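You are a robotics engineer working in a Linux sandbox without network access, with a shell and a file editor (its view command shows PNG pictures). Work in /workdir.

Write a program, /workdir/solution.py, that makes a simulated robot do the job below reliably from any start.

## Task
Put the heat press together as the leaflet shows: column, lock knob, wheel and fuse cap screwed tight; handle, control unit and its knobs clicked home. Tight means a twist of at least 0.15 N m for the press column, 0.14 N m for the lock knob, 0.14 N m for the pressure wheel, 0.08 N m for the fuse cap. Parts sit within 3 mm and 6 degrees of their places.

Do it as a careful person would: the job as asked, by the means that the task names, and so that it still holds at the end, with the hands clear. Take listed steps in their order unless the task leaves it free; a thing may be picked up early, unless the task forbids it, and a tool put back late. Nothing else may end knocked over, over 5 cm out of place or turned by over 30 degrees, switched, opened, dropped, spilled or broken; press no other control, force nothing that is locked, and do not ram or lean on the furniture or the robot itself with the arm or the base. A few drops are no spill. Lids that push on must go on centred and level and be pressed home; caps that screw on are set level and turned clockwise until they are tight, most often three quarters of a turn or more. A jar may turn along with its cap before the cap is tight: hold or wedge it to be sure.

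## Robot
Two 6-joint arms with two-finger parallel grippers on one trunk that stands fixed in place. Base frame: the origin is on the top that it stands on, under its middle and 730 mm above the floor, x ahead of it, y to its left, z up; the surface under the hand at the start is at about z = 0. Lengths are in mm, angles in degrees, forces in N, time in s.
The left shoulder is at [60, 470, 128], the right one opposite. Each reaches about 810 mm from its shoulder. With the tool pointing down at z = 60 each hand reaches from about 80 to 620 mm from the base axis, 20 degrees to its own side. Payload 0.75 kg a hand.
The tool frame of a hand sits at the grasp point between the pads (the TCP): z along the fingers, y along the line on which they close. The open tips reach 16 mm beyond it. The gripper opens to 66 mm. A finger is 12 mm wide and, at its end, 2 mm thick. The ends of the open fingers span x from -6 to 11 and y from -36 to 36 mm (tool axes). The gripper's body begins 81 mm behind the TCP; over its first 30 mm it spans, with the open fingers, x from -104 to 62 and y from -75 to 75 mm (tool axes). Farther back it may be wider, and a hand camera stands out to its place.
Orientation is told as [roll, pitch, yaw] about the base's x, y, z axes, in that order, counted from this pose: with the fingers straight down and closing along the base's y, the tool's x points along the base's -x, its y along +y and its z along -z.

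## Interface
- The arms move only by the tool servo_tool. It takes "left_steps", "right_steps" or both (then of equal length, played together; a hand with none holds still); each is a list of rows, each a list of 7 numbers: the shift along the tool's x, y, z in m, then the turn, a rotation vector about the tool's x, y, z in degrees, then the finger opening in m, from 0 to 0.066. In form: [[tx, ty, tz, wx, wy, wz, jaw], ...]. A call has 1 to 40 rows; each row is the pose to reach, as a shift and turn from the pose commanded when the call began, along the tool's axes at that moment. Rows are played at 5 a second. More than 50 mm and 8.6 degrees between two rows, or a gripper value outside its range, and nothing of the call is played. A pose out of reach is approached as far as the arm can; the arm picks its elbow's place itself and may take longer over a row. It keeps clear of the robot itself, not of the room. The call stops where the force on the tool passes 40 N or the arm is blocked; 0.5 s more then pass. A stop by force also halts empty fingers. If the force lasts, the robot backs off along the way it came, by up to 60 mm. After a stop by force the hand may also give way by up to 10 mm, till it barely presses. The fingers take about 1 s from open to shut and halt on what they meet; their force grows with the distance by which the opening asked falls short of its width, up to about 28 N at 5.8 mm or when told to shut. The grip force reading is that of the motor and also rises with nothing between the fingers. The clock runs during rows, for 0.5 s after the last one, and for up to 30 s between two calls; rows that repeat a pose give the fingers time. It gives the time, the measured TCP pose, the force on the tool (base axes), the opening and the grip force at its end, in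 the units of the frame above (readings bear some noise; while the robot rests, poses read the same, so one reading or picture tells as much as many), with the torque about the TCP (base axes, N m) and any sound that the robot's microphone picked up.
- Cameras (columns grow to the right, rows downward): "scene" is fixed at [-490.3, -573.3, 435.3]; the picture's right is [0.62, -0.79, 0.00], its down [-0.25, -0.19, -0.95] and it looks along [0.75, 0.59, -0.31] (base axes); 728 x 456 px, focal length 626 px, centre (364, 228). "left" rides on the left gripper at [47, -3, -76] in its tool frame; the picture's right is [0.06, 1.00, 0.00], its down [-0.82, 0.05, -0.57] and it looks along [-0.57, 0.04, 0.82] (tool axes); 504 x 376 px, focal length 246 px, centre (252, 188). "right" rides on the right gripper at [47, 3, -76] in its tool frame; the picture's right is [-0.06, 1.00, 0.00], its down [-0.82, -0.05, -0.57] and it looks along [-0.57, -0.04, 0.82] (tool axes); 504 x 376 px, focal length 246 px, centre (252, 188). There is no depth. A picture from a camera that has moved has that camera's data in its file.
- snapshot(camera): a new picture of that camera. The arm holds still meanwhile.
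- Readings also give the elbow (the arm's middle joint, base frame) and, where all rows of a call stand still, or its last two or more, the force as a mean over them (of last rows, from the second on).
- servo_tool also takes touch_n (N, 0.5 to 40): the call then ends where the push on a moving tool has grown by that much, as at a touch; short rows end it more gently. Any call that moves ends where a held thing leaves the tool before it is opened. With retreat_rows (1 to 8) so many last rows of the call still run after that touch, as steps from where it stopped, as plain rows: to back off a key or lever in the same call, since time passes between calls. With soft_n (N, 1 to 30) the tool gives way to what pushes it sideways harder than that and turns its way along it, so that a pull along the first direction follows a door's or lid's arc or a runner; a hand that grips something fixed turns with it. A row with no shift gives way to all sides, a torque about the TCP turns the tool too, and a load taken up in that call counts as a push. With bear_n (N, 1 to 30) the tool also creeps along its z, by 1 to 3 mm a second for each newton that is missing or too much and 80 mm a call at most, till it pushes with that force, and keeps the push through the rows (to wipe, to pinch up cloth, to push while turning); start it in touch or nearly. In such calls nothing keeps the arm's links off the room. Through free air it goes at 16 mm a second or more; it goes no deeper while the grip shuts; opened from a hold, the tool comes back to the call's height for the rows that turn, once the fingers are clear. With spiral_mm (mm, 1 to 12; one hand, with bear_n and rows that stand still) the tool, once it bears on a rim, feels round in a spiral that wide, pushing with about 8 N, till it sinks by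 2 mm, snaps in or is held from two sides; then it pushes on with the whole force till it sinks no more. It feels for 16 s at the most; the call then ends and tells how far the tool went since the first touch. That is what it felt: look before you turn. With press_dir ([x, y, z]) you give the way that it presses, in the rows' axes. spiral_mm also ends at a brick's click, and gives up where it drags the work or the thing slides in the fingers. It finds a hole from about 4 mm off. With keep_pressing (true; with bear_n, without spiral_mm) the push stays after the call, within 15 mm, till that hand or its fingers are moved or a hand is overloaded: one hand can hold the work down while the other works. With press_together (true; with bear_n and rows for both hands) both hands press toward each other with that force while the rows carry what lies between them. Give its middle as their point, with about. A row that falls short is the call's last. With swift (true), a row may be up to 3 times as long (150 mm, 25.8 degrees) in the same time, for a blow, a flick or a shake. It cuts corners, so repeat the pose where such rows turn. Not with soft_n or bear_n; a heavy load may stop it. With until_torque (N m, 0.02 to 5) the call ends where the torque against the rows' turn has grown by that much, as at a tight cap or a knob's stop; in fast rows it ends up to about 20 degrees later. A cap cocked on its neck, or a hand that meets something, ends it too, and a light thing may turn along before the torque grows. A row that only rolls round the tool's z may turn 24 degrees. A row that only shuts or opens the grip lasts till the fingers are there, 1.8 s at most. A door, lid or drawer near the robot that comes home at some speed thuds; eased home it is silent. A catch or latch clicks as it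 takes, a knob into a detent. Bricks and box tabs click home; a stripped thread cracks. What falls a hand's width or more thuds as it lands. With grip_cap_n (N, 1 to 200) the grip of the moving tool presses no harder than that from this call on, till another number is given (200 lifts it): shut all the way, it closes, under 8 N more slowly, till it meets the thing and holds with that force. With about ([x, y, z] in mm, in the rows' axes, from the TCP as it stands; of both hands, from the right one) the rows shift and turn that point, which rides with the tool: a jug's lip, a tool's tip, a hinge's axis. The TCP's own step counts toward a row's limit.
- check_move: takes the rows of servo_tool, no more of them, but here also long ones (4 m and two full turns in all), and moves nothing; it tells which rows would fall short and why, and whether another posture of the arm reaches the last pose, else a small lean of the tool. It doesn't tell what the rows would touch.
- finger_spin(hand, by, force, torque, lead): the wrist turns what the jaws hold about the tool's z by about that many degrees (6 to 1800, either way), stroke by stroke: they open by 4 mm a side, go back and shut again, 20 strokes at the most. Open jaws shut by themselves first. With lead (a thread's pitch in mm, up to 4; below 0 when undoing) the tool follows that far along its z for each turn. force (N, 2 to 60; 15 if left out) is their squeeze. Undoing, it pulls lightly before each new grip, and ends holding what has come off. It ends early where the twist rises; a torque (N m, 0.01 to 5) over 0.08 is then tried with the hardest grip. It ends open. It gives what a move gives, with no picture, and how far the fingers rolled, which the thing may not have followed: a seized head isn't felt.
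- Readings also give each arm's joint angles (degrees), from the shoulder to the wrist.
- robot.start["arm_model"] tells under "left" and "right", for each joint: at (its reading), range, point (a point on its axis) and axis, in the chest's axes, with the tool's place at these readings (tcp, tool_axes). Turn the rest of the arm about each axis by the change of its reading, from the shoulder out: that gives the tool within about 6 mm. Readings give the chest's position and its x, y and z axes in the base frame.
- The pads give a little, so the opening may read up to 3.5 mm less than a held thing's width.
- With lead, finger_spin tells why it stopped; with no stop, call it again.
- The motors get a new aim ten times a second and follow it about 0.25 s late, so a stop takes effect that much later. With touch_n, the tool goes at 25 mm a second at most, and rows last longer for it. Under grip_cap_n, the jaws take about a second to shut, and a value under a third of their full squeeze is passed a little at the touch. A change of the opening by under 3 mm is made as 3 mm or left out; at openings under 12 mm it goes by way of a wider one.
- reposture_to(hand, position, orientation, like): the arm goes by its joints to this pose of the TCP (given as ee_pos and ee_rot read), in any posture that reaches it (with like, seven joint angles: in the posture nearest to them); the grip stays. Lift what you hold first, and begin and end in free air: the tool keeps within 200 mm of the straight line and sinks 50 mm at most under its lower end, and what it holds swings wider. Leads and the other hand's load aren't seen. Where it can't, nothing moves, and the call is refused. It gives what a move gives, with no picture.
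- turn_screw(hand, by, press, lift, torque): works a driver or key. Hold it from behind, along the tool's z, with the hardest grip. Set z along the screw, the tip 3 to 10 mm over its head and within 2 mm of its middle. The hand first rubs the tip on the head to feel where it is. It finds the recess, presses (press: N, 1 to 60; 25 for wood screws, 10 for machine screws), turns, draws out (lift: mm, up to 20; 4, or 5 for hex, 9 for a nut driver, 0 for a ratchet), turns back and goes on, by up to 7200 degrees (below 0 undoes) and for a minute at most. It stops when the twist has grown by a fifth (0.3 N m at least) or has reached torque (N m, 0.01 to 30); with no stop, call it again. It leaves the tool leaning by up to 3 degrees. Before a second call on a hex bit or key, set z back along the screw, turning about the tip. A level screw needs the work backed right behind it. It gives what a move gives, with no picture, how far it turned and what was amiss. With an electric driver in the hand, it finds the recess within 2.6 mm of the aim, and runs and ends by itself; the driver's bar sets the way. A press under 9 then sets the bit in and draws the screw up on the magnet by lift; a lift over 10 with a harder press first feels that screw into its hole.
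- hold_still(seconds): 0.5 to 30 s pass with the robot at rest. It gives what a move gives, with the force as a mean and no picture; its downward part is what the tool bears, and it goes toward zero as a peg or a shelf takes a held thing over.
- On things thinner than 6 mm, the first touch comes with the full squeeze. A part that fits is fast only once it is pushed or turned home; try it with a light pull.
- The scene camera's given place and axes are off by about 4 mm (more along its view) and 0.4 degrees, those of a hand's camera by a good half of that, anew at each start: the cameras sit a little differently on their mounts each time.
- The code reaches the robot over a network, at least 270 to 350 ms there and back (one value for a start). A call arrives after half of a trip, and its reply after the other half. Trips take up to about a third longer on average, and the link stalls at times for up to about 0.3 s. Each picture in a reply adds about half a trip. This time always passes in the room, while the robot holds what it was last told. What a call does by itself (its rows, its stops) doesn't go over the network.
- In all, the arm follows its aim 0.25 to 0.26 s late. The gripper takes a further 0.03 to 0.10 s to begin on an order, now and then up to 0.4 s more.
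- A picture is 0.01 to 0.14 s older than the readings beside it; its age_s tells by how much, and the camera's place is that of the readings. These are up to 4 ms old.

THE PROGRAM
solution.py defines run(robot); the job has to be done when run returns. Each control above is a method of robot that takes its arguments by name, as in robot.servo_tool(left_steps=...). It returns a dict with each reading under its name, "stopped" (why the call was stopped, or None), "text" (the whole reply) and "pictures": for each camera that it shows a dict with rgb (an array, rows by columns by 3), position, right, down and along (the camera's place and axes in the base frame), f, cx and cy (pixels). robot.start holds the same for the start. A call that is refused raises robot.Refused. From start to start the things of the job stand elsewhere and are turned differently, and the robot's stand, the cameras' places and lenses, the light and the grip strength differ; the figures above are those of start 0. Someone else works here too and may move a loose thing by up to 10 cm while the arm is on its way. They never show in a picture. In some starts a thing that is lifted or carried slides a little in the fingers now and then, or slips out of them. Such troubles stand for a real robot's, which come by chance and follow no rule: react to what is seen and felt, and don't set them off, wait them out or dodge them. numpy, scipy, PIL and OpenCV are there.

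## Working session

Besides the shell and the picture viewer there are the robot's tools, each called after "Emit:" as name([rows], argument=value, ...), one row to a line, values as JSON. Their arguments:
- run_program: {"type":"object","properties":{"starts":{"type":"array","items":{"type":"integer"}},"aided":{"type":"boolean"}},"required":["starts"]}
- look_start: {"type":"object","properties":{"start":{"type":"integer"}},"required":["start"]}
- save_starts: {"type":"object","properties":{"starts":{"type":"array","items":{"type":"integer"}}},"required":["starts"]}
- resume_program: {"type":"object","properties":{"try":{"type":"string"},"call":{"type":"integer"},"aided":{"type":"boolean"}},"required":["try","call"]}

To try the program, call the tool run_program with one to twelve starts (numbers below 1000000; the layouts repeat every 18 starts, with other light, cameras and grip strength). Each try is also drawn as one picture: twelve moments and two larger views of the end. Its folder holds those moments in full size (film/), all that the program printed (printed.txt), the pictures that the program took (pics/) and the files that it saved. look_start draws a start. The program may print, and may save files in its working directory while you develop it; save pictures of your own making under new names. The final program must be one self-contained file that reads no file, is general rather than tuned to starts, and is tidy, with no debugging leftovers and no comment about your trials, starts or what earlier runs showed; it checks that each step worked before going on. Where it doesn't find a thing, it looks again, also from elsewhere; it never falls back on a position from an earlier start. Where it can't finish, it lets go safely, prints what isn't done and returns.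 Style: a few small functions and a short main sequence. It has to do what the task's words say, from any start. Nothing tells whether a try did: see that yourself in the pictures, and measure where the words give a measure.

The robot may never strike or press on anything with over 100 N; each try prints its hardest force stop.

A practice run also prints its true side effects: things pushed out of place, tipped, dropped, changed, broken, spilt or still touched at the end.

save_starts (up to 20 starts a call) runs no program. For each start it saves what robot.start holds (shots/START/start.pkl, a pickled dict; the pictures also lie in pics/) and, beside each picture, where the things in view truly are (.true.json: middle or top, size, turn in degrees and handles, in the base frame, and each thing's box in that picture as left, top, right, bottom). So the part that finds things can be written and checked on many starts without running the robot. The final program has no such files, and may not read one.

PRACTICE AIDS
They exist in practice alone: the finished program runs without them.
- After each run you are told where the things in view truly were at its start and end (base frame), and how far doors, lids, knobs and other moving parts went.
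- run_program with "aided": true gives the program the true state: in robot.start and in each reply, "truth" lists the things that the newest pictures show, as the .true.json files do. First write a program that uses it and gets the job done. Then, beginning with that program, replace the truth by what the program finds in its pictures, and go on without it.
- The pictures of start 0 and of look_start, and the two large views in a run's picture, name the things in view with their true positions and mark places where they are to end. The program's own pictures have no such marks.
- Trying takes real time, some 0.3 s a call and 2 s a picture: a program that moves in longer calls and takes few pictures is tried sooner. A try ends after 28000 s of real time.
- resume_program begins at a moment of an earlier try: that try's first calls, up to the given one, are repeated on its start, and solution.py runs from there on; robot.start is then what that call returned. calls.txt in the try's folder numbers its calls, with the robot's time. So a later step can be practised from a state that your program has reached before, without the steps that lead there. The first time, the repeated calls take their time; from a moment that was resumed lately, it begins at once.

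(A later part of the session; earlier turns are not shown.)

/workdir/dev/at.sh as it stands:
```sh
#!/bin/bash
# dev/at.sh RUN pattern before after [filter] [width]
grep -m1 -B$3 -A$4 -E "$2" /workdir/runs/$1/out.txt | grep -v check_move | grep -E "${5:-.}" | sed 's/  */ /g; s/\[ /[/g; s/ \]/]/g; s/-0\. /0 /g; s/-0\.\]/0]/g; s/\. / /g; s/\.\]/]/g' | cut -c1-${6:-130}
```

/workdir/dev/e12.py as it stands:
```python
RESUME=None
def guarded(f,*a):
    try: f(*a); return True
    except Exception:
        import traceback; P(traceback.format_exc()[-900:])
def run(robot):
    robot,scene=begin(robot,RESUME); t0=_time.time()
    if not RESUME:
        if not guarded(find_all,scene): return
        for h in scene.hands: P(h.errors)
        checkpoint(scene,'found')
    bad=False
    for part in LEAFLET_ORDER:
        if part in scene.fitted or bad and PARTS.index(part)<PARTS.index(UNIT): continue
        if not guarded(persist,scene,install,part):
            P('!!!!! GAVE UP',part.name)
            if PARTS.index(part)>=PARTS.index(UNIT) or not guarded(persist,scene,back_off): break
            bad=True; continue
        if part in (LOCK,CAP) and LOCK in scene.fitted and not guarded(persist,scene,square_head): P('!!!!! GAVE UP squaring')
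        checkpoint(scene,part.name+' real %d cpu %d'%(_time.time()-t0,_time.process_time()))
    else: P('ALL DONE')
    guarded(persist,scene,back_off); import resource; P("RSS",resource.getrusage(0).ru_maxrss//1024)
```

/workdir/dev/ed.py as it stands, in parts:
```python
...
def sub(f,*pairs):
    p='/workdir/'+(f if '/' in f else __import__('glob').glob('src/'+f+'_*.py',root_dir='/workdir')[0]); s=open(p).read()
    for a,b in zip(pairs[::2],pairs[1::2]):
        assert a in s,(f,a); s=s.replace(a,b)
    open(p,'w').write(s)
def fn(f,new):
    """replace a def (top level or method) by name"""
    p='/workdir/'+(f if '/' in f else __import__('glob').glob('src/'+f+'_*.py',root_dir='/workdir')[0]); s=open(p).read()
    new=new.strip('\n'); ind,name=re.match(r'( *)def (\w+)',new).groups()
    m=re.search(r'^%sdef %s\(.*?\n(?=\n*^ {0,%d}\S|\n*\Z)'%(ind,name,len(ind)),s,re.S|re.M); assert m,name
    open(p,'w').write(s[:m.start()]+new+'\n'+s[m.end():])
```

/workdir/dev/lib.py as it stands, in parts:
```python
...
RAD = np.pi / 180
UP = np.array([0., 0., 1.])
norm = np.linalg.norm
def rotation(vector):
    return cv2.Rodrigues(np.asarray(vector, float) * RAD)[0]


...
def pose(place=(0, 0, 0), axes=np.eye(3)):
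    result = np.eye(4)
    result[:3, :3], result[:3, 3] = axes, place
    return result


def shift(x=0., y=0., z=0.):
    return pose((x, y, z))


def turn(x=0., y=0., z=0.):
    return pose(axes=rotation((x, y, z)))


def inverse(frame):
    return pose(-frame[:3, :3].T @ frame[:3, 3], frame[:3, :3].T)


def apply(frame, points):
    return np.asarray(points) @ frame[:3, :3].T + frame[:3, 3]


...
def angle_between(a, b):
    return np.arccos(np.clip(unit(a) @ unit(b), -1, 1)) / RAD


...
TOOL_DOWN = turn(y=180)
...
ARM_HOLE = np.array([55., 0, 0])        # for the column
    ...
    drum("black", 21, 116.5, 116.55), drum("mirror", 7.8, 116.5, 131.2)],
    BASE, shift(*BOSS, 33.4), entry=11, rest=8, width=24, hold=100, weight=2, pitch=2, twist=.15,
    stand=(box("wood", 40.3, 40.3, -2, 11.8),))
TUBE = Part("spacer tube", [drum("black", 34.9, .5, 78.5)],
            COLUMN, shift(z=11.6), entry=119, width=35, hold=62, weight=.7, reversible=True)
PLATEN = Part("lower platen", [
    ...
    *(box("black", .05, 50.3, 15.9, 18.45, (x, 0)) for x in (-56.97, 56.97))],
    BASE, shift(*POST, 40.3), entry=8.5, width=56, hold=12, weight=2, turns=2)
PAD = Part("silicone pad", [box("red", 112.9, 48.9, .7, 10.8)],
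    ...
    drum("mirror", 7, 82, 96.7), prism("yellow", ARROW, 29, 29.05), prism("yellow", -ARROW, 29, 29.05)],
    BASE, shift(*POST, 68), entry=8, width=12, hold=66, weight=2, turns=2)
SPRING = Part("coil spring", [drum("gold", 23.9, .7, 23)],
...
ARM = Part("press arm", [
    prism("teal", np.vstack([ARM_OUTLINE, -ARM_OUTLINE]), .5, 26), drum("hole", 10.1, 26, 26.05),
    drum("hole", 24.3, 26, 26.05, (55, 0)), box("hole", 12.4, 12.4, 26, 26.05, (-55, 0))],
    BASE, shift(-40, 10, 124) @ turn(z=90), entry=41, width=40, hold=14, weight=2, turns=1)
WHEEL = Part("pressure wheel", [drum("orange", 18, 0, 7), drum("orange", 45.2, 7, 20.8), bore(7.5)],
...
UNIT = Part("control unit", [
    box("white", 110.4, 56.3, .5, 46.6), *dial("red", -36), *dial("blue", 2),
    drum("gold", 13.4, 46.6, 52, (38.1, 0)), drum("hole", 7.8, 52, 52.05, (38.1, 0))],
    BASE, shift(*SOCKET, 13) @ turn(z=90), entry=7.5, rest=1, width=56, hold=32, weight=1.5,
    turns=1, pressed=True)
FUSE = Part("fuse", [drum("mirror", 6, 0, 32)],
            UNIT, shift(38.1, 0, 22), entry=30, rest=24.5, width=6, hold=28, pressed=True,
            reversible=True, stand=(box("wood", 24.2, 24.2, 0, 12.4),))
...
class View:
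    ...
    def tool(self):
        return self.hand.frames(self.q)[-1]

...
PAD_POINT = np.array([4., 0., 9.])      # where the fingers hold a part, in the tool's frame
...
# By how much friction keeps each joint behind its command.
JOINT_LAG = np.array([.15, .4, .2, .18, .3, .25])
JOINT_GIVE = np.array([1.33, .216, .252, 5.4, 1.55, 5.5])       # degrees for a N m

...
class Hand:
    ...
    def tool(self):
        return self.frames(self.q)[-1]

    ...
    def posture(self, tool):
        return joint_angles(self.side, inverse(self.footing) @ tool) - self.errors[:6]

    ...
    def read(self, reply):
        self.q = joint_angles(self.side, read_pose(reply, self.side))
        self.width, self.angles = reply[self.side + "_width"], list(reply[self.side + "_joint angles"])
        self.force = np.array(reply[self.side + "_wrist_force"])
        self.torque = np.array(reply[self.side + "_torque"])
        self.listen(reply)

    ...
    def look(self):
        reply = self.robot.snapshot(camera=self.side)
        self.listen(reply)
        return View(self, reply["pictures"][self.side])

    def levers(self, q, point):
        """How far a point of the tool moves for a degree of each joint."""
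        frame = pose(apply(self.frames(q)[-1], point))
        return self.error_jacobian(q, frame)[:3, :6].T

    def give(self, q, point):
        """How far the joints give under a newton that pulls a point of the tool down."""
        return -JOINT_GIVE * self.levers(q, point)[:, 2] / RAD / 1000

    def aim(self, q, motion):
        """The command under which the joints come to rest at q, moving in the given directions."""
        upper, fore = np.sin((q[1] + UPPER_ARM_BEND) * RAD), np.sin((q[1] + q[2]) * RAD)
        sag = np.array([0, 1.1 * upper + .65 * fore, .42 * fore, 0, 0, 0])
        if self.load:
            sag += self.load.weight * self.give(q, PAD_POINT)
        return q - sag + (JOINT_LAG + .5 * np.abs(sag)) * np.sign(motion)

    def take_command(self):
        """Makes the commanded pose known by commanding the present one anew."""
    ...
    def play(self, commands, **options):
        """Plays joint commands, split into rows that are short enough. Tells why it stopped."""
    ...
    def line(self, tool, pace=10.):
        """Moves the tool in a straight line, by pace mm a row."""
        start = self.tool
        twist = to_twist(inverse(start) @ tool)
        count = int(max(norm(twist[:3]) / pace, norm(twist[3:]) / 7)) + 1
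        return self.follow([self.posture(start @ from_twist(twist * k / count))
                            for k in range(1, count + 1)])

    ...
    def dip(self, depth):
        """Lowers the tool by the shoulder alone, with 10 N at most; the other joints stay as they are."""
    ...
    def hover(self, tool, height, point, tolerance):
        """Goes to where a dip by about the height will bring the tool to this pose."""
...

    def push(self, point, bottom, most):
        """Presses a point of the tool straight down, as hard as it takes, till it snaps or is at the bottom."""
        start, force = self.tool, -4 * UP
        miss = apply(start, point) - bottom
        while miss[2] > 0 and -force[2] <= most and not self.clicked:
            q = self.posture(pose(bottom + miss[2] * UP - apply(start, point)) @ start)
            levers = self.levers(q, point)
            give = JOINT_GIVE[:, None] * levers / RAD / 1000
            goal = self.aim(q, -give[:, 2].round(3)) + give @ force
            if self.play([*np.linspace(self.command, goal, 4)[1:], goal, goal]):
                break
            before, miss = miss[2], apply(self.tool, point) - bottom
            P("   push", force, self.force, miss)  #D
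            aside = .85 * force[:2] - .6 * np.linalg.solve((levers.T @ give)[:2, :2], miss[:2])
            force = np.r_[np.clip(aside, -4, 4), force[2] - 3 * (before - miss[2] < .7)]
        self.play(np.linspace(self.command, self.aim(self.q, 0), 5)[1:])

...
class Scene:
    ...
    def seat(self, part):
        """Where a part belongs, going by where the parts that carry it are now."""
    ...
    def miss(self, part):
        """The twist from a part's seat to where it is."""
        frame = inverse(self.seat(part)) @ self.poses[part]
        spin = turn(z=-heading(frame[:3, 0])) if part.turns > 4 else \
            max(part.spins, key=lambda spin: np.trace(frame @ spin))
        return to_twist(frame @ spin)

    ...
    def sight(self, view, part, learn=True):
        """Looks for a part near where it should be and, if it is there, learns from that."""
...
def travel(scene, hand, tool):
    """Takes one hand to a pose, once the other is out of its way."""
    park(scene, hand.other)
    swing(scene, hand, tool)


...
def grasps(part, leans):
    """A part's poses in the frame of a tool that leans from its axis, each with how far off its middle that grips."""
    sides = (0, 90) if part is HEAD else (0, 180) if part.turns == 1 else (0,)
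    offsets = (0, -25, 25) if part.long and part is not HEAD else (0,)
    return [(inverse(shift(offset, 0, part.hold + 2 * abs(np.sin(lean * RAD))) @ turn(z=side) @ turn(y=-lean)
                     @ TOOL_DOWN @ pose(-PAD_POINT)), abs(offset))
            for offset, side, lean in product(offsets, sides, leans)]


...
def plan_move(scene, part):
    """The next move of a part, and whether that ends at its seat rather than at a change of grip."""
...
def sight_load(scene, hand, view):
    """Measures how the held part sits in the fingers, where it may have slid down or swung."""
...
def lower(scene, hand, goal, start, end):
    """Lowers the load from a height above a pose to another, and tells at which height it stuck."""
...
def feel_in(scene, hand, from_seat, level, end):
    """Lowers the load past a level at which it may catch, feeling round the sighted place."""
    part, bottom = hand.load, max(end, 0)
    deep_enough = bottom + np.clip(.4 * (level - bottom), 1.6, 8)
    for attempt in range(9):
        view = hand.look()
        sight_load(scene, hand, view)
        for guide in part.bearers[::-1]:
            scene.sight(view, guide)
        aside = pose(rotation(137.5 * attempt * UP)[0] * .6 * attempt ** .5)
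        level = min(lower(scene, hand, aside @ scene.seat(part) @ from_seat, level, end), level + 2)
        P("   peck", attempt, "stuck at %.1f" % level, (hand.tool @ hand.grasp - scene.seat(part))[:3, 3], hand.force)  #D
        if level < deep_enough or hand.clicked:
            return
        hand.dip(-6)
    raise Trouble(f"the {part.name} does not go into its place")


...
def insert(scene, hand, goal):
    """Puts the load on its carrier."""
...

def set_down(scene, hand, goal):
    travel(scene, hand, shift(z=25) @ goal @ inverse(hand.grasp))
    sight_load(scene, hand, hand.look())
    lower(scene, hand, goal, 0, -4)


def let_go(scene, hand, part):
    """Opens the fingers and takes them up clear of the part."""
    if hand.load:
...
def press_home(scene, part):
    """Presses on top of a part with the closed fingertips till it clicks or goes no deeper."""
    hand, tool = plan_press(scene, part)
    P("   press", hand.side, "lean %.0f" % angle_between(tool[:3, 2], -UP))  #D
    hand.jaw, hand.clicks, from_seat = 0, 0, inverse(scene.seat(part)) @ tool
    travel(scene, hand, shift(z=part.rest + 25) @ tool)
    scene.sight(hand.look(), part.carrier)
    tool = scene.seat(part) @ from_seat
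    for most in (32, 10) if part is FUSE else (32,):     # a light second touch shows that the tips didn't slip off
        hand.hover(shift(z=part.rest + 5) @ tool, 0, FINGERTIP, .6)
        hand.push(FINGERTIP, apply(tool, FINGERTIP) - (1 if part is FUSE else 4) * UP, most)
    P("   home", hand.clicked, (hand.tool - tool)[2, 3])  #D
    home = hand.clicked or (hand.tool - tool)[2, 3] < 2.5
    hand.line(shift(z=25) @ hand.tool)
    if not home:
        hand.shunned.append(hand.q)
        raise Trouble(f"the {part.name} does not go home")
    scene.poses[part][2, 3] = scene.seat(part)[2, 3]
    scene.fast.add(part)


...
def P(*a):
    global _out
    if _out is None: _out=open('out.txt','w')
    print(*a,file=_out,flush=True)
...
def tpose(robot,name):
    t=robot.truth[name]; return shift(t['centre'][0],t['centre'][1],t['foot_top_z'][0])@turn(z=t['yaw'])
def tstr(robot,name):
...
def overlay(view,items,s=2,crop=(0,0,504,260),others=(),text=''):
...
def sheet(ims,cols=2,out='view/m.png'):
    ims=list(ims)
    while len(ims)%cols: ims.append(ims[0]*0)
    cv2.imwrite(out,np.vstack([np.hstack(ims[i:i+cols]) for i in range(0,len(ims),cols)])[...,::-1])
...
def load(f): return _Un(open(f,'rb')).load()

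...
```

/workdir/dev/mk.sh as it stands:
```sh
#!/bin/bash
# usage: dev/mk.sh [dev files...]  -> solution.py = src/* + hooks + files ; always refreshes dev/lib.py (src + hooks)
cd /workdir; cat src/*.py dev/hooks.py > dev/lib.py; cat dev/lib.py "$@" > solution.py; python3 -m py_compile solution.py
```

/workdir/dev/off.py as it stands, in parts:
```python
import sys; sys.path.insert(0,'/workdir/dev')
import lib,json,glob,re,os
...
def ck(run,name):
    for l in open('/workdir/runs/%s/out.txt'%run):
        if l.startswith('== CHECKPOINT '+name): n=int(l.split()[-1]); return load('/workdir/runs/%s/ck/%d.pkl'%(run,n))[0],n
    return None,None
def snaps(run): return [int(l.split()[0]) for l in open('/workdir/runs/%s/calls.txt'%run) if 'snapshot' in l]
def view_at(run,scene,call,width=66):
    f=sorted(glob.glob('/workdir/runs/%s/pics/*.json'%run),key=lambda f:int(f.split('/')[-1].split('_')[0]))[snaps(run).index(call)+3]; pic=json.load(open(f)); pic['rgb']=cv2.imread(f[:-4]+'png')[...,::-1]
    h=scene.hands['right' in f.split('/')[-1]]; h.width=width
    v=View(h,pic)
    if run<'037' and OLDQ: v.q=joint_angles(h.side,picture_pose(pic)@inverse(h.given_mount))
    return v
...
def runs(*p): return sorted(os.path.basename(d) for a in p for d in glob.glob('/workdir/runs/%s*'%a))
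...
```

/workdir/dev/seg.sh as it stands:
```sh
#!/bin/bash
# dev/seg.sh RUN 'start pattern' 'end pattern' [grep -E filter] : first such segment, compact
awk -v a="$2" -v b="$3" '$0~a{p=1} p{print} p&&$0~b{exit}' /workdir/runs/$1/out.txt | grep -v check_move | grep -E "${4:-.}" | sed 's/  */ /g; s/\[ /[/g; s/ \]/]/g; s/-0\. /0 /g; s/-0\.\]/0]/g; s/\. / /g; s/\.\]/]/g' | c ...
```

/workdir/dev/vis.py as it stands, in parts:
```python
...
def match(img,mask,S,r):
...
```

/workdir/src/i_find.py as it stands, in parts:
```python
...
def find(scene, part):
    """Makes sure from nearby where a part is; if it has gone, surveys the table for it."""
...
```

```bash
cd /workdir && dev/seg.sh 037_start49 '##### fuse (left|right)' 'TROUBLE' 'push|press|#####|load|heard' 110 | head -42; grep "seated.*control unit" runs/037_start49/out.txt runs/037_start46/out.txt runs/037_start50/out.txt runs/037_start38/out.txt runs/037_start52/out.txt runs/037_start43/out.txt| sed 's/seated.*control unit//' | cut -c1-100; grep -h "   press " runs/037_start{49,46,50,38,52,43}/out.txt | tr -s ' \n' ' '
```

```text
##### fuse right cost 77 lean 40 True
 1016 load fuse q0.00 n0 d[0 0 0 0 0 0] err [-5.9 1.2 1.4] tilt 1/0.1
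 1018 load fuse q0.00 n0 d[0 0 0 0 0 0] err [-8 2.1 1.1] tilt 0/0.1
 1039 load fuse q0.00 n0 d[0 0 0 0 0 0] err [-8.5 2.7 -0.6] tilt 1/0.1
 push [0 0 -4] [9.8 11.8 12.8] [-0.75 0.89 16.14]
 push [-0.06 -0.2 -7] [1.9 2.9 11.4] [-1.17 -2.52 12.3]
 push [0.81 1.18 -7] [5.8 5.5 16.3] [-0.97 -3.34 11.39]
 push [1.69 2.64 -7] [2.1 1.4 16.4] [-0.56 -2.99 11.12]
 push [2.27 3.63 -10] [-7.8 -7.4 12.4] [-1.14 -2.5 10.73]
 push [2.77 4 -13] [-5.7 -4.2 16.6] [-1.09 -2.97 9.89]
 push [3.29 4 -13] [3.8 9.1 21.7] [-0.89 -2.86 9.7]
 push [3.67 4 -16] [2.1 12 23.2] [-1.38 -3.06 9]
 push [4 4 -19] [3.3 14.7 23.3] [-1.43 -4.2 6.64]
 push [4 4 -19] [-9.4 2 19.2] [-1.41 -6.08 2.09]
 push [4 4 -19] [-6.7 1.9 23.3] [-1.54 -6.4 1.37]
 push [4 4 -19] [-6.6 3.2 22.5] [-1.43 -6.71 0.46]
 push [4 4 -19] [-6.2 2.8 23.9] [-1.35 -7 -0.83]
 press left lean 0
 push [0 0 -4] [3.2 -2.8 5] [-0.38 1.17 21.35]
 push [0.29 -0.35 -4] [0.9 -0.6 6.1] [1.54 1.72 15.92]
 push [0.21 -0.44 -4] [3.8 -2.6 8.5] [2.88 2.07 13.57]
 push [-0.09 -0.37 -4] [11.1 -9.2 12.3] [3.79 3.19 9.49]
 push [-0.36 -0.42 -4] [10.7 -5.1 14.8] [4.39 3.51 8.03]
 push [-0.65 -0.44 -4] [14.5 -7.9 15.5] [4.43 3.47 7.78]
 push [-0.92 -0.43 -7] [14.7 -6.5 18.3] [4.27 3.32 7.24]
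 push [-1.14 -0.42 -10] [8.2 1.2 17.7] [3.95 3.63 6.96]
 push [-1.21 -0.54 -13] [1.7 7.9 16.3] [3.72 3.66 6.84]
 push [-1.2 -0.69 -16] [5 5.5 20.3] [3.5 4.08 6.76]
 push [-1.09 -0.95 -19] [3.6 6.4 23.5] [3.44 4.22 6.46]
 push [-0.95 -1.21 -22] [16.6 -3.1 30.6] [4 5.49 2.47]
 push [-0.74 -1.64 -22] [11.8 2.3 31] [4.22 5.46 2.05]
 push [-0.61 -1.96 -25] [13.1 1 32.5] [4.42 5.76 1.65]
 push [-0.5 -2.27 -28] [12.4 3.8 34.6] [4.53 5.83 1.12]
 push [-0.41 -2.53 -31] [7.6 9.7 29.5] [4.72 7.81 -5.35]
 push [0 0 -4] [3.2 -3.3 4.6] [0.14 1.92 24.25]
 push [0.31 -0.44 -4] [1.8 -3.6 5.1] [1.18 1.25 18.5]
 push [0.22 -0.47 -4] [3.9 -2.7 7.9] [1.61 0.9 14.77]
 push [-0.01 -0.33 -4] [9 -6.1 10] [2.93 2.92 9.69]
 push [-0.14 -0.47 -4] [14.1 -9.1 14.3] [4.31 3.47 6.71]
 push [-0.46 -0.49 -4] [11.3 -5.1 15.5] [4.48 3.54 6.41]
 push [-0.76 -0.49 -7] [1.8 5.9 12] [4.64 3.58 5.84]
 push [-1.03 -0.47 -10] [7.5 1.5 16.9] [4.6 3.55 5.73]
runs/037_start49/out.txt:    [424.0, 45.0, 42.0] yaw -8.0 tilt 0 z [13.0, 70.0] TRUE miss [-0.4 -0.2
runs/037_start46/out.txt:    [364.0, 135.0, 42.0] yaw 99.0 tilt 0 z [13.0, 70.0] TRUE miss [ 0.4 -1.
runs/037_start50/out.txt:    [406.0, 16.0, 42.0] yaw 3.0 tilt 0 z [13.0, 70.0] TRUE miss [-0.  -0.1 
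runs/037_start38/out.txt:    [392.0, 60.0, 42.0] yaw 18.0 tilt 0 z [13.0, 70.0] TRUE miss [-0.8  0.2
runs/037_start52/out.txt:    [206.0, -35.0, 42.0] yaw -156.0 tilt 0 z [13.0, 70.0] TRUE miss [ 0.9 -
runs/037_start43/out.txt:    [238.0, 23.0, 42.0] yaw -166.0 tilt 0 z [13.0, 70.0] TRUE miss [0.7 0.3
 press left lean 0 press left lean 0 press left lean 0 press left lean 0 press left lean 0 press left lean 0 press left lean 0 press left lean 0 press left lean 0 press right lean 0 press left lean 0 press left lean 0 
```

```bash
cd /workdir && cat > /tmp/f1.py <<'E'
import sys; sys.path.insert(0,'/workdir/dev')
from off import *
ims=[]
for run in runs('037'):
    L=open('runs/%s/out.txt'%run).read().split('\n'); i0=[i for i,l in enumerate(L) if re.match('##### fuse (left|right)',l)][-1]
    for i in range(i0,len(L)):
        if L[i].startswith('   press '):
            l=next(x for x in L[i:] if 'see control unit' in x); n=int(l.split()[0])
            sc=load('runs/%s/ck/%d.pkl'%(run,n-1))[0]
            nn=next(s for s in snaps(run) if s>n); tr=load('runs/%s/ck/%d.pkl'%(run,nn-1))[1]
            f,u=tr['fuse'],tr['control unit']; hole=np.array(u['centre'][:2])+38.1*np.array([np.cos((u['yaw']+90)*RAD),np.sin((u['yaw']+90)*RAD)])
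            print(run[-2:],n,'fuse-hole',(f['centre'][:2]-hole).round(1),f['tilt'],f['foot_top_z'],re.sub(' +',' ',l[l.index(' q'):])[:50])
            if run[-2:] in('46','49','50','52') and len(ims)<9:
                v=view_at(run,sc,n,0); sc.sight(v,UNIT)
                ims.append(overlay(v,[(UNIT.shape,sc.poses[UNIT])],4,(212,60,292,180),text='%s %d'%(run[-2:],n)))
        if L[i].startswith('== CHECK'): break
sheet(ims,5)
E
python3 /tmp/f1.py
```

```text
38 1236 fuse-hole [-0.2 -0.2] 3 [35.0, 67.0]  q0.93 n119 d[-0.6 0.1 -0.1 -0.1 0.2 -0. ] err [-2
43 1457 fuse-hole [-0.2 -0. ] 1 [35.0, 67.0]  q0.94 n216 d[-0.3 0.4 -0.1 0. -0.2 -0.1] err [ 0.
45 1073 fuse-hole [-0.  1.] 3 [39.0, 71.0]  q0.94 n305 d[-0.1 -0.2 -0.2 -0. -0. 0. ] err [-0.
45 1112 fuse-hole [-0.  1.] 1 [35.0, 67.0]  q0.98 n220 d[ 0. 0.1 0. -0. -0. -0.1] err [-0.7 5
46 1923 fuse-hole [-0.4 -0. ] 7 [51.0, 84.0]  q0.94 n262 d[-0.3 -0.4 0.2 0.1 0. 0.1] err [-10.1
46 1969 fuse-hole [ 0.6 -0. ] 5 [48.0, 81.0]  q0.92 n111 d[ 0.3 -0. 0.1 0. 0.1 0. ] err [-10.1 
46 2004 fuse-hole [-0.4 -0. ] 1 [35.0, 67.0]  q0.93 n100 d[ 0. 0.2 0.1 -0. 0. 0. ] err [-10.2 -
48 375 fuse-hole [-0.1 -0.2] 1 [35.0, 67.0]  q0.86 n93 d[ 0.1 -0. 0.1 -0. -0. 0. ] err [ 5.7 -
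49 1072 fuse-hole [-1.3 -1.7] 11 [55.0, 88.0]  q0.89 n213 d[-0.5 -0.3 -0.4 -0.2 0.1 0.1] err [-7
49 1112 fuse-hole [-1.3 -1.7] 10 [55.0, 88.0]  q0.95 n328 d[ 0.1 0.2 -0.2 0.1 -0.1 -0. ] err [-7
49 1154 fuse-hole [-0.3 -0.7] 1 [35.0, 67.0]  q0.90 n145 d[-0.5 -0.4 -0.3 -0. 0. -0. ] err [-7.
50 950 fuse-hole [-1. -0.] 3 [43.0, 75.0]  q0.87 n171 d[-0.1 -0.2 -0.3 -0. 0. 0.1] err [-2.7
50 992 fuse-hole [-1. -0.] 1 [35.0, 67.0]  q0.94 n292 d[-0.2 0.2 -0.1 0. 0.1 0.1] err [-2.7 
51 1785 fuse-hole [-1.   0.3] 1 [35.0, 67.0]  q0.92 n249 d[ 0.1 -0.1 0.3 0.1 -0. -0. ] err [ 0.
52 949 fuse-hole [-0.5 -0.2] 0 [35.0, 67.0]  q0.90 n122 d[ 0.3 -0.3 -0.1 0.1 0.1 -0. ] err [ 4
53 1109 fuse-hole [-0.7  0.3] 1 [35.0, 67.0]  q0.94 n139 d[-0.1 0. -0.2 -0. -0.1 0. ] err [-8. 
```

View /workdir/view/m.png

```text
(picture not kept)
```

```bash
cd /workdir; cat dev/ed.py; python3 - <<'E'
import sys; sys.path.insert(0,'dev')
from ed import *
sub('e','[1.33, .216, .252, 5.4, 1.55, 5.5]','[1.33, .216, .252, 2.7, 1.55, 5.5]',
'''        if self.load:
            sag += self.load.weight * self.give(q, PAD_POINT)
        return q - sag + (JOINT_LAG + .5 * np.abs(sag)) * np.sign(motion)''',
'''        if self.load:
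            sag += self.load.weight * self.give(q, PAD_POINT)
        return q - sag + (JOINT_LAG + LAG_BY_SAG * np.abs(sag)) * np.sign(motion)''',
'''JOINT_LAG = np.array([.15, .4, .2, .18, .3, .25])
''','''JOINT_LAG = np.array([.15, .4, .2, .2, .26, .25])
LAG_BY_SAG = np.array([0, .5, .5, .3, .1, 0])
''',
'''            aside = .85 * force[:2] - .6 * np.linalg.solve((levers.T @ give)[:2, :2], miss[:2])
            force = np.r_[np.clip(aside, -4, 4), force[2] - 3 * (before - miss[2] < .7)]''',
'''            aside = .92 * force[:2] - .6 * np.linalg.solve((levers.T @ give)[:2, :2], miss[:2])
            limit = 4 - .6 * force[2] * norm(start[:2, 2])      # a leaning wrist gives way sideways
            force = np.r_[np.clip(aside, -limit, limit), force[2] - 3 * (before - miss[2] < .7)]''',
'''    def push(self, point''','''    def seek(self):
        """Feels round in a spiral, bearing down lightly, and follows the load into any hole that it finds."""
        self.take_command()
        self.play([self.command] * 10, bear_n=2, spiral_mm=5, press_dir=(-self.tool[2, :3]).tolist())
        self.take_command()

    def push(self, point''')
sub('c','hold=100, weight=2,','hold=100, weight=1.6,','hold=62, weight=.7','hold=62, weight=.9','hold=12, weight=2, turns=2','hold=12, weight=1.3, turns=2','hold=66, weight=2,','hold=66, weight=1.6,',
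'entry=41, width=40, hold=14, weight=2, turns=1)','entry=41, width=40, hold=14, weight=1.4, turns=1)','hold=32, weight=1.5','hold=32, weight=1.4')
sub('g','''    return [(inverse(shift(offset, 0, part.hold + 2 * abs(np.sin(lean * RAD))) @ turn(z=side) @ turn(y=-lean)
                     @ TOOL_DOWN @ pose(-PAD_POINT)), abs(offset))''','''    middle = 25 * (part is ARM)     # held far from the column, the arm tips and jams on it
    return [(inverse(shift(middle + offset, 0, part.hold + 2 * abs(np.sin(lean * RAD))) @ turn(z=side)
                     @ turn(y=-lean) @ TOOL_DOWN @ pose(-PAD_POINT)), abs(offset))''')
fn('h','''def lower(scene, hand, goal, start, end, seek=False):
    """Lowers the load from a height above a pose to another, and tells at which height it stuck."""
    part = hand.load
    reach = .3 * part.size[0] * part.long
    ends, mouth = [(-reach, 0, 0), (reach, 0, 0)], ARM_HOLE * (part is ARM)

    def height():
        if part.long:       # a long part swings in the fingers if one of its ends catches
            sight_load(scene, hand, hand.look())
        return (apply(hand.tool @ hand.grasp, [*ends, mouth]) - apply(goal, [*ends, mouth]))[:, 2].max()

    hand.hover(shift(z=start) @ goal @ inverse(hand.grasp), 6, apply(hand.grasp, mouth), .7 if seek else .35)
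    slack = 2.2 if part is ARM else 3
    wanted = max(start - 2 * slack, end)
    hand.dip((apply(hand.tool @ hand.grasp, mouth) - apply(goal, mouth))[2] - (start + 1 if seek else wanted))
    if seek:
        hand.seek()
    reached = height()
    P("   dipped to %.1f/%.1f" % (reached, wanted), apply(hand.tool @ hand.grasp, mouth) - apply(goal, mouth))  #D
    while reached < wanted + slack and wanted > end and not hand.clicked:
        wanted, slack = max(min(wanted, reached + 3) - 8, end), 5
        hand.line(shift(z=wanted) @ goal @ inverse(hand.grasp), pace=3)
        reached = height()
    return reached
''')
sub('h','''    for attempt in range(9):
        view''','''    for attempt in range(6):
        view''','''        aside = pose(rotation(137.5 * attempt * UP)[0] * .6 * attempt ** .5)
        level = min(lower(scene, hand, aside @ scene.seat(part) @ from_seat, level, end), level + 2)''',
'''        aside = pose(rotation(90 * attempt * UP)[0] * 2 * (attempt > 1))
        level = min(lower(scene, hand, aside @ scene.seat(part) @ from_seat, level, end, attempt > 0), level + 2)''')
fn('h','''def set_down(scene, hand, goal):
    """Lowers the load onto a level place, or back into its stand."""
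    depth = sum(block.upper[0, 2] for block in hand.load.stand) * (goal is hand.source)
    travel(scene, hand, shift(z=depth + 25) @ goal @ inverse(hand.grasp))
    sight_load(scene, hand, hand.look())
    if lower(scene, hand, goal, depth, -4) > 6 and depth:
        lower(scene, hand, goal, depth, -4, seek=True)
''')
sub('h','hand.jaw, hand.clicks, from_seat = 0, 0, inverse','hand.jaw, hand.clicks, from_seat = 3 * (part is FUSE), 0, inverse')
E
dev/mk.sh dev/e12.py; dev/at.sh 037_start50 'TROUBLE 423' 14 0; dev/at.sh 037_start53 'TROUBLE 494' 10 0 '' 260
```

```text
import re
def sub(f,*pairs):
    p='/workdir/'+(f if '/' in f else __import__('glob').glob('src/'+f+'_*.py',root_dir='/workdir')[0]); s=open(p).read()
    for a,b in zip(pairs[::2],pairs[1::2]):
        assert a in s,(f,a); s=s.replace(a,b)
    open(p,'w').write(s)
def fn(f,new):
    """replace a def (top level or method) by name"""
    p='/workdir/'+(f if '/' in f else __import__('glob').glob('src/'+f+'_*.py',root_dir='/workdir')[0]); s=open(p).read()
    new=new.strip('\n'); ind,name=re.match(r'( *)def (\w+)',new).groups()
    m=re.search(r'^%sdef %s\(.*?\n(?=\n*^ {0,%d}\S|\n*\Z)'%(ind,name,len(ind)),s,re.S|re.M); assert m,name
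    open(p,'w').write(s[:m.start()]+new+'\n'+s[m.end():])
 406 see base q0.92 n304 d[0.7 0.5 -0.1 0 0 0] err [-1.4 0.1 -0.6] tilt 0/0.1
 406 see heater head q0.90 n259 d[-0.3 0 -0.3 -0.2 -0.1 0.1] err [-2.5 -0.9 0] tilt 0/0.5
 406 see coil spring q0.93 n39 d[0.2 0.2 0.5 0 0.1 0] err [-2.2 -0.5 1.7] tilt 0/0.8
 seated? True [-0.41 0.9 1.24 0.75 -0.01 0] coil spring [291.0, -27.0, 111.0] yaw -57.0 tilt 0 z [98.0, 124.0] TRUE miss [0 -1 0]
== CHECKPOINT coil spring real 984 cpu 109 call 406
 411 locate press arm: 1.09 s1.20 q0.91 (472 366) U90 | 0.84 s1.20 q0.70 (472 366) U-90 | 0.32 s0.35 q0.91 (472 367) U90
 411 see press arm q0.94 n187 d[1.4 1.1 -0.5 0.1 -0.1 0.2] err [-4 0.3 1.3] tilt 0/0.0
 411 see press arm q0.97 n191 d[-0.5 -0.3 -0.1 0 0 0] err [-3.8 0 1.2] tilt 0/0.1
##### press arm left cost 14 lean 0 True
 413 see press arm q0.98 n233 d[0.4 -0.4 0 0 0 0] err [-3.8 0.1 1.2] tilt 0/0.1
 419 see press arm q0.95 n275 d[0.1 -0.3 0.1 0.1 0.1 0] err [-3.7 0.1 1.2] tilt 0/0.0
 at grasp [0.16 -0.27 1.35 0.04 -0.02 0.2]
 width 39.8
 [421 servo_tool t=931.3] stopped in row 8 (left hand): the held thing left the tool; the commanded pose is now the measured one
!!!!! TROUBLE 423 the press arm is not between the fingers
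 481 see pressure wheel q0.97 n75 d[-1.6 -1.6 -1 0 0 0.4] err [-5.9 -5.1 -0.6] tilt 0/0.0
 481 see pressure wheel q0.85 n79 d[-0.4 -0.5 -1.2 0 0 0] err [-6.1 -5.2 -0.6] tilt 0/0.0
##### pressure wheel right cost 55 lean 30 True
 483 see pressure wheel q0.98 n100 d[0 0.6 -0.5 -0.1 0.1 -0.2] err [-6.1 -5.3 -0.6] tilt 0/0.1
 settle 1.4 0.8
 489 see pressure wheel q0.81 n112 d[0.6 0.4 0.9 -0.1 0.3 0] err [-6 -5.2 -0.6] tilt 0/0.2
 at grasp [0.16 0.67 0.46 -0.34 -0.6 -0.03]
 width 43.6
 492 load pressure wheel q0.93 n83 d[0.6 -0.1 0.2 -0.3 -1.4 -0.1] err [-6.2 -5.8 -0.2] tilt 0/1.8
 [493 servo_tool t=1076.8] stopped in row 14 (right hand): the held thing left the tool; the commanded pose is now the measured one
!!!!! TROUBLE 494 the right hand was stopped on its way
```

```bash
cd /workdir && python3 - <<'E'
import glob,re
n=0
for d in sorted(glob.glob('runs/03[0-7]*')):
    try: L=open(d+'/out.txt').read().split('\n')
    except: continue
    cur='';k=sum(l.startswith('   width') for l in L); n+=k; o=[]
    for i,l in enumerate(L):
        if l.startswith('#####'): cur=re.match('##### (.*?) (left|right)',l)[1]
        if 'left the tool' in l:
            nx=next((x for x in L[i:] if ' see '+cur in x),'')
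            o.append('%s %s %s -> %s'%(cur,re.search(r'\[\d+',l)[0]+re.search(r' row \d+',l)[0],'thud' if 'thud' in l else '',nx[nx.find('tilt'):]))
    print(d[5:],k,' ; '.join(o))
print(n)
E
cat src/i_find.py
```

```text
030_start0 2 
030_start4 1 
030_start8 2 
031_start1 12 
031_start14 17 heater head [331 row 6  -> tilt 0/0.0
031_start17 20 
031_start2 10 
032_start10 8 
032_start19 11 
032_start20 18 
032_start32 11 handle rod [962 row 8  -> tilt 0/90.0
032_start35 11 
032_start4 3 
033_start19 0 
033_start35 0 
034_start18 11 
034_start19 17 
034_start21 11 
034_start23 7 
034_start25 12 
034_start26 14 
034_start29 12 
034_start35 21 control unit [1066 row 20 thud -> tilt 0/0.0
036_start36 18 
036_start37 19 fuse [1012 row 4  -> ]
036_start39 6 
036_start40 19 
036_start41 18 
036_start42 19 
036_start44 25 
036_start47 21 
037_start38 20 
037_start43 20 
037_start45 18 
037_start46 18 
037_start48 6 
037_start49 18 
037_start50 19 press arm [421 row 8  -> tilt 0/0.0
037_start51 16 
037_start52 17 
037_start53 21 pressure wheel [493 row 14  -> tilt 0/1.6
549
# ---------------------------------------------------------------- finding the parts

CHART_SIZE = (320, 620)
CHART_TO_TABLE = np.array([[2., 0, -40], [0, 2, -620], [0, 0, 1]])
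CHART_CELLS = np.dstack([*np.indices(CHART_SIZE[::-1])[::-1], np.ones(CHART_SIZE[::-1])])
TELLING_COLOURS = ["teal", "black", "red", "blue", "orange", "gold", "wood"]
SEARCH_ORDER = [*TRAYS, ARM, PAD, HEAD, WHEEL, COLUMN, ROD, FUSE, TUBE, UNIT, PLATEN, TIME_KNOB, HEAT_KNOB,
                SPRING, GRIP, LOCK, CAP]       # what is found is no longer mistaken for a later one
ASKEW = (3, 3, 3, 7, 7, 4)      # the deviations of a part that may rest on an edge
FLOORS = [part.shape[0] for part in (BASE, *TRAYS)]


def colour_share(tints, colour):
    """From 0 to 1, how much rather each tint is this colour than another."""
    if colour not in TELLING_COLOURS:
        return 0 * tints[..., 0]
    light, red, blue = cv2.split(tints)
    likeness = [np.exp(-30 * np.sqrt((light - a) ** 2 + (red - b) ** 2 + (blue - c) ** 2))
                for a, b, c in tint([COLOURS[name] for name in (*TELLING_COLOURS, "pale")])]
    return likeness[TELLING_COLOURS.index(colour)] / sum(likeness)


def unexplained(scene, view):
    """The pixels that show neither the fingers nor a thing that is known."""
    covered, to_camera = view.hidden.copy(), inverse(view.camera)
    for shape, frame in scene.placed():
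        for solid in shape:
            corners = apply(to_camera @ frame, solid.corners)
            if corners[:, 2].min() > 20 and solid not in FLOORS:
                cv2.fillConvexPoly(covered, cv2.convexHull(view.pixels(corners).round().astype(np.int32)), 1)
    return 1 - covered


def chart(scene, views, height, colour):
    """What the views agree on in the level plane at a height: a colour, and the run of edges."""
    total, weights = 0, .3
    for view in views:
        lens = np.vstack([np.c_[view.focal * np.eye(2), view.centre], UP])
        plane = lens @ (inverse(view.camera) @ shift(z=height))[:3, [0, 1, 3]] @ CHART_TO_TABLE
        image, usable = (cv2.warpPerspective(each, np.linalg.inv(plane), CHART_SIZE)
                         for each in (view.image, unexplained(scene, view)))
        depth, tints = (CHART_CELLS @ plane[2]).astype(np.float32), tint(image)
        weight = cv2.erode(usable, np.ones((3, 3))) * (depth > 0) / (1 + np.square(depth / 450) ** 2)
        dx, dy = (cv2.Sobel(tints, -1, *order) / 4 for order in ((1, 0), (0, 1)))
        xx, xy, yy = channel_sum(dx * dx), channel_sum(dx * dy), channel_sum(dy * dy)
        runs = [xx - yy, 2 * xy] / (xx + yy + 6e-4)
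        total, weights = total + weight * [colour_share(tints, colour), *runs], weights + weight
    return total / weights


def stencils(outline):
    """The patterns that a thing with this outline leaves in the three layers of a chart."""
    half = int(norm(outline, axis=1).max() / 2) + 5
    inside = np.zeros((8 * half + 4,) * 2, np.float32)
    cv2.fillConvexPoly(inside, cv2.convexHull((2 * outline + 4 * half + 1.5).round().astype(np.int32)), 1)
    inside = cv2.resize(inside, None, fx=.25, fy=.25, interpolation=cv2.INTER_AREA)
    around = cv2.dilate(inside, cv2.getStructuringElement(cv2.MORPH_ELLIPSE, (7, 7))) - inside
    dy, dx = np.gradient(cv2.GaussianBlur(inside, (0, 0), .8))
    runs = np.array([dx * dx - dy * dy, 2 * dx * dy]) / (dx * dx + dy * dy).sum()
    return inside / inside.sum() - around / around.sum(), *runs


def likely_places(scene, views, shape, attitude, free):
    """Where and how turned a shape in some attitude matches the chart best, with the scores."""
    main = max(shape, key=lambda solid: np.ptp(solid.corners, axis=0).prod())
    _, y, z = apply(attitude, main.corners).T
    layers = chart(scene, views, z[y > y.max() - .01].max() + 2, main.colour)
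    corners = apply(attitude, np.vstack([solid.corners for solid in shape if solid.colour == main.colour]))
    radius = norm(corners[:, :2], axis=1).max()
    yaws = np.arange(0, 180, np.clip(220 // radius, 2, 15)) if radius > 1.1 * corners[:, 1].max() else [0]
    scores = np.array([sum(cv2.filter2D(layer, -1, stencil) for layer, stencil in
                           zip(layers, stencils(apply(turn(z=yaw), corners)[:, :2]))) for yaw in yaws])
    best = scores.max(0) * free
    peaks = (best == cv2.dilate(best, np.ones((15, 15)))) & (best > max(.25, .6 * best.max()))
    for row, column in sorted(zip(*np.nonzero(peaks)), key=lambda cell: -best[cell])[:4]:
        x, y, _ = CHART_TO_TABLE @ (column, row, 1)
        yield best[row, column], shift(x, y) @ turn(z=yaws[scores[:, row, column].argmax()])


def guesses(scene, part, views):
    """Poses at which the views suggest a part, each with its score and its deviations."""
    relief, shape = Relief(scene), part.stand if part in scene.in_stand else part.shape
    free = (relief.under(CHART_CELLS.reshape(-1, 3) @ CHART_TO_TABLE.T) < 26).reshape(CHART_SIZE[::-1])
    loose = part in LEAFLET_ORDER and part not in scene.in_stand
    for attitude in attitudes(part)[:3 if loose else 1]:
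        lying = attitude[2, 2] < .5
        for score, place in likely_places(scene, views, shape, attitude, free):
            under, *around = (relief.under(apply(place, k * apply(attitude, part.corners))) for k in (.6, 1.1, 1.3, 1.5))
            floor = np.median([*under[under < 15], 5]) * (part in LEAFLET_ORDER)
            askew = part.turns > 4 and loose and np.ptp(around) > 3
            sigmas = ASKEW if askew else (3, 3, .4, .2, .2, 4)
            ends = part.turns == 1 or (lying and not part.reversible)
            for yaw in range(0, 360, 90 if part is BASE else 180 if ends else 360):
                yield score * (.7 if lying else 1), shift(z=floor) @ place @ turn(z=yaw) @ attitude, sigmas


def best_views(views, part, frame):
    """The views that show some of a part, the most telling first."""
    def worth(view):
        corners = apply(inverse(view.camera) @ frame, part.corners)
        return view.shows(view.pixels(corners)).mean() ** 2 / corners[:, 2].mean()

    return [view for view in sorted(views, key=worth, reverse=True) if worth(view) > 2e-4]


def locate(scene, part, views):
    """Finds a part in the views, wherever and however it rests. Tells whether it is there."""
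    def merit(score, frame, sigmas):
        scene.put(part, frame, sigmas)
        fits = [scene.sight(view, part, learn=False) for view in best_views(views, part, frame)[:3]]
        quality = sum(each.quality * each.count for each in fits) / (sum(each.count for each in fits) + 20)
        judged(part, score, frame, quality)  #D
        stayed = any(norm(apply(frame, part.top / 2) - apply(each, part.top / 2)) < 10 for each in before)
        return quality * score * (quality > .45) * (1.6 if stayed else 1)

    before = [scene.poses.pop(part)] if part in scene.poses else []
    if not views:
        return False
    options = [(.35, frame, ASKEW if frame[2, 3] > 20 else (2, 2, .5, .5, .5, 2)) for frame in before]
    options += guesses(scene, part, views)
    options = [(merit(*guess), guess) for guess in options]
    scene.poses.pop(part, None)
    best, guess = max(options, key=lambda option: option[0], default=(0, None))
    judged(part)  #D
    if best:
        scene.put(part, *guess[1:])
        for view in best_views(views, part, guess[1])[:3]:
            scene.sight(view, part)
    return best > 0


def look_from(scene, hand, tool):
    hand.jaw = 66
    travel(scene, hand, tool)
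    return hand.look()


def survey(scene, swivel=0):
    """Views of the whole work area from high above."""
    postures = [np.array([waist, shoulder, elbow, 0, wrist, swivel]) for waist in (15, 45, 75)
                for shoulder, elbow, wrist in ((-11, 95, 116), (22, 62, 112))]
    return [look_from(scene, hand, hand.frames(q)[-1]) for hand in scene.hands for q in postures]


def close_views(scene, part):
    """Views of a part from nearby, each taken when it is asked for."""
    for hand, tool in viewpoints(scene, apply(scene.poses[part], part.top / 2), 125 + .6 * norm(part.size)):
        yield look_from(scene, hand, tool)


def inspect(scene, part, *others):
    """Sights a part from two sides, and the others along with it. Tells whether it is there."""
    sightings = 0
    for view in islice(close_views(scene, part), 4):
        for other in others[::-1]:
            scene.sight(view, other)
        sightings += scene.sight(view, part).good
        if sightings == 2:
            break
    return sightings > 0


def calibration_views(scene, hand, target):
    """Views of a target with the wrist in very different postures."""
    views = []
    for lean, roll, spin in ((15, 0, 0), (10, 15, -70), (15, -10, -140), (30, -20, 0), (5, -15, 70), (15, 15, 140)):
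        for more in range(0, 50, 5):
            tool = facing(hand, target, 270, lean + more, spin, roll)
            if comfortable(hand.posture(tool)) and tool[2, 3] > 160 and tool[0, 3] < 410:
                views.append(look_from(scene, hand, tool))
                break
    return views


def calibrate(scene, views):
    """Learns the arms' errors and the base's pose from views of it, in two passes."""
    prior = scene.covariance.copy()
    for view in views[::4]:
        scene.sight_fingers(view)
    if not locate(scene, BASE, views):
        return False
    for share in (.3, 1):
        scene.covariance = prior * share
        scene.put(BASE, scene.poses[BASE], (3, 3, .3, .1, .1, 1))
        for view in views[::4]:
            scene.sight_fingers(view)
        found = [view.hand for view in best_views(views, BASE, scene.poses[BASE]) if scene.sight(view, BASE).good]
    return all(found.count(hand) > 2 for hand in scene.hands)


def find_all(scene):
    """Surveys the table, tunes the arms on the base and finds the trays and the loose parts."""
    for swivel in (0, 60, -60):
        views = survey(scene, swivel)
        scene.poses.pop(BASE, None)
        for _, frame, _ in islice(guesses(scene, BASE, views), 1):
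            views += [view for hand in scene.hands[::-1] for view in calibration_views(scene, hand, frame[:3, 3])]
        if calibrate(scene, views):
            break
    else:
        raise Trouble("the base is not to be seen")
    scene.fixtures.append((LEAFLET, shift(y=scene.poses[BASE][1, 3])))
    surveyed(views)  #D
    for part in SEARCH_ORDER:
        locate(scene, part, views[:12])


def find(scene, part):
    """Makes sure from nearby where a part is; if it has gone, surveys the table for it."""
    for swivel in (0, 70, -70, 140, None):
        if part in scene.poses and locate(scene, part, list(islice(close_views(scene, part), 2))):
            return
        if swivel is not None:
            locate(scene, part, survey(scene, swivel))
    raise Trouble(f"the {part.name} is not to be seen")
```

```bash
cd /workdir && cat > /tmp/p1.py <<'E'
import sys; sys.path.insert(0,'/workdir/dev')
from off import *
for run in runs('036','037'):
    sc,n=ck(run,'coil spring')
    if not sc: continue
    for h in sc.hands: h.shunned=[]; h.clicks=0
    p,f=plan_move(sc,ARM); t=p.goal@inverse(p.grasp)
    print(run[-2:],p.hand.side,'cost %.0f lean %.0f'%(p.cost,angle_between(p.grasp[:3,2],-UP)),f,'grip x %.0f'%apply(inverse(p.grasp),PAD_POINT)[0],'cam x %.0f'%(inverse(p.grasp)@p.hand.mount)[0,3],p.hand.posture(t).round())
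E
python3 /tmp/p1.py
```

```text
36 left cost 10 lean 0 True grip x 25 cam x 70 [ 65.   7.  98.  -1.  77. -16.]
37 left cost 12 lean 0 True grip x 25 cam x -21 [ 49.  25.  71.  -0.  86. -51.]
40 left cost 39 lean 10 True grip x 25 cam x -32 [ 46.  32.  58.   7.  82. -41.]
41 left cost 53 lean 10 True grip x 25 cam x 53 [ 58.  36.  53.   7.  86. 127.]
42 left cost 66 lean 0 True grip x 25 cam x -14 [46. 19. 80.  0. 82. 41.]
44 left cost 13 lean 0 True grip x 25 cam x -20 [49. 26. 68. -3. 84. 45.]
47 left cost 294 lean 0 True grip x 25 cam x 68 [ 57.  25.  69.   3.  85. -28.]
38 left cost 10 lean 0 True grip x 25 cam x 65 [ 63.  21.  77.  -2.  84. -12.]
43 left cost 44 lean 10 True grip x 25 cam x -33 [ 56.  35.  54.   4.  80. -18.]
45 left cost 22 lean 0 True grip x 25 cam x -19 [49. 28. 65. -2. 87. 49.]
46 left cost 55 lean 10 True grip x 25 cam x 82 [61. 35. 55. -5. 86. 67.]
49 left cost 17 lean 0 True grip x 25 cam x 67 [ 56.  17.  82.  -0.  79. -43.]
50 left cost 17 lean 0 True grip x 25 cam x 71 [ 62.  24.  72.  -0.  83. -30.]
51 left cost 390 lean 0 False grip x 25 cam x 69 [ 75.  29.  89.   1.  62. -15.]
52 left cost 56 lean 20 True grip x 25 cam x -41 [61. 31. 63.  1. 68. -5.]
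53 left cost 10 lean 0 True grip x 25 cam x 69 [ 57.  20.  79.  -0.  79. -23.]
```

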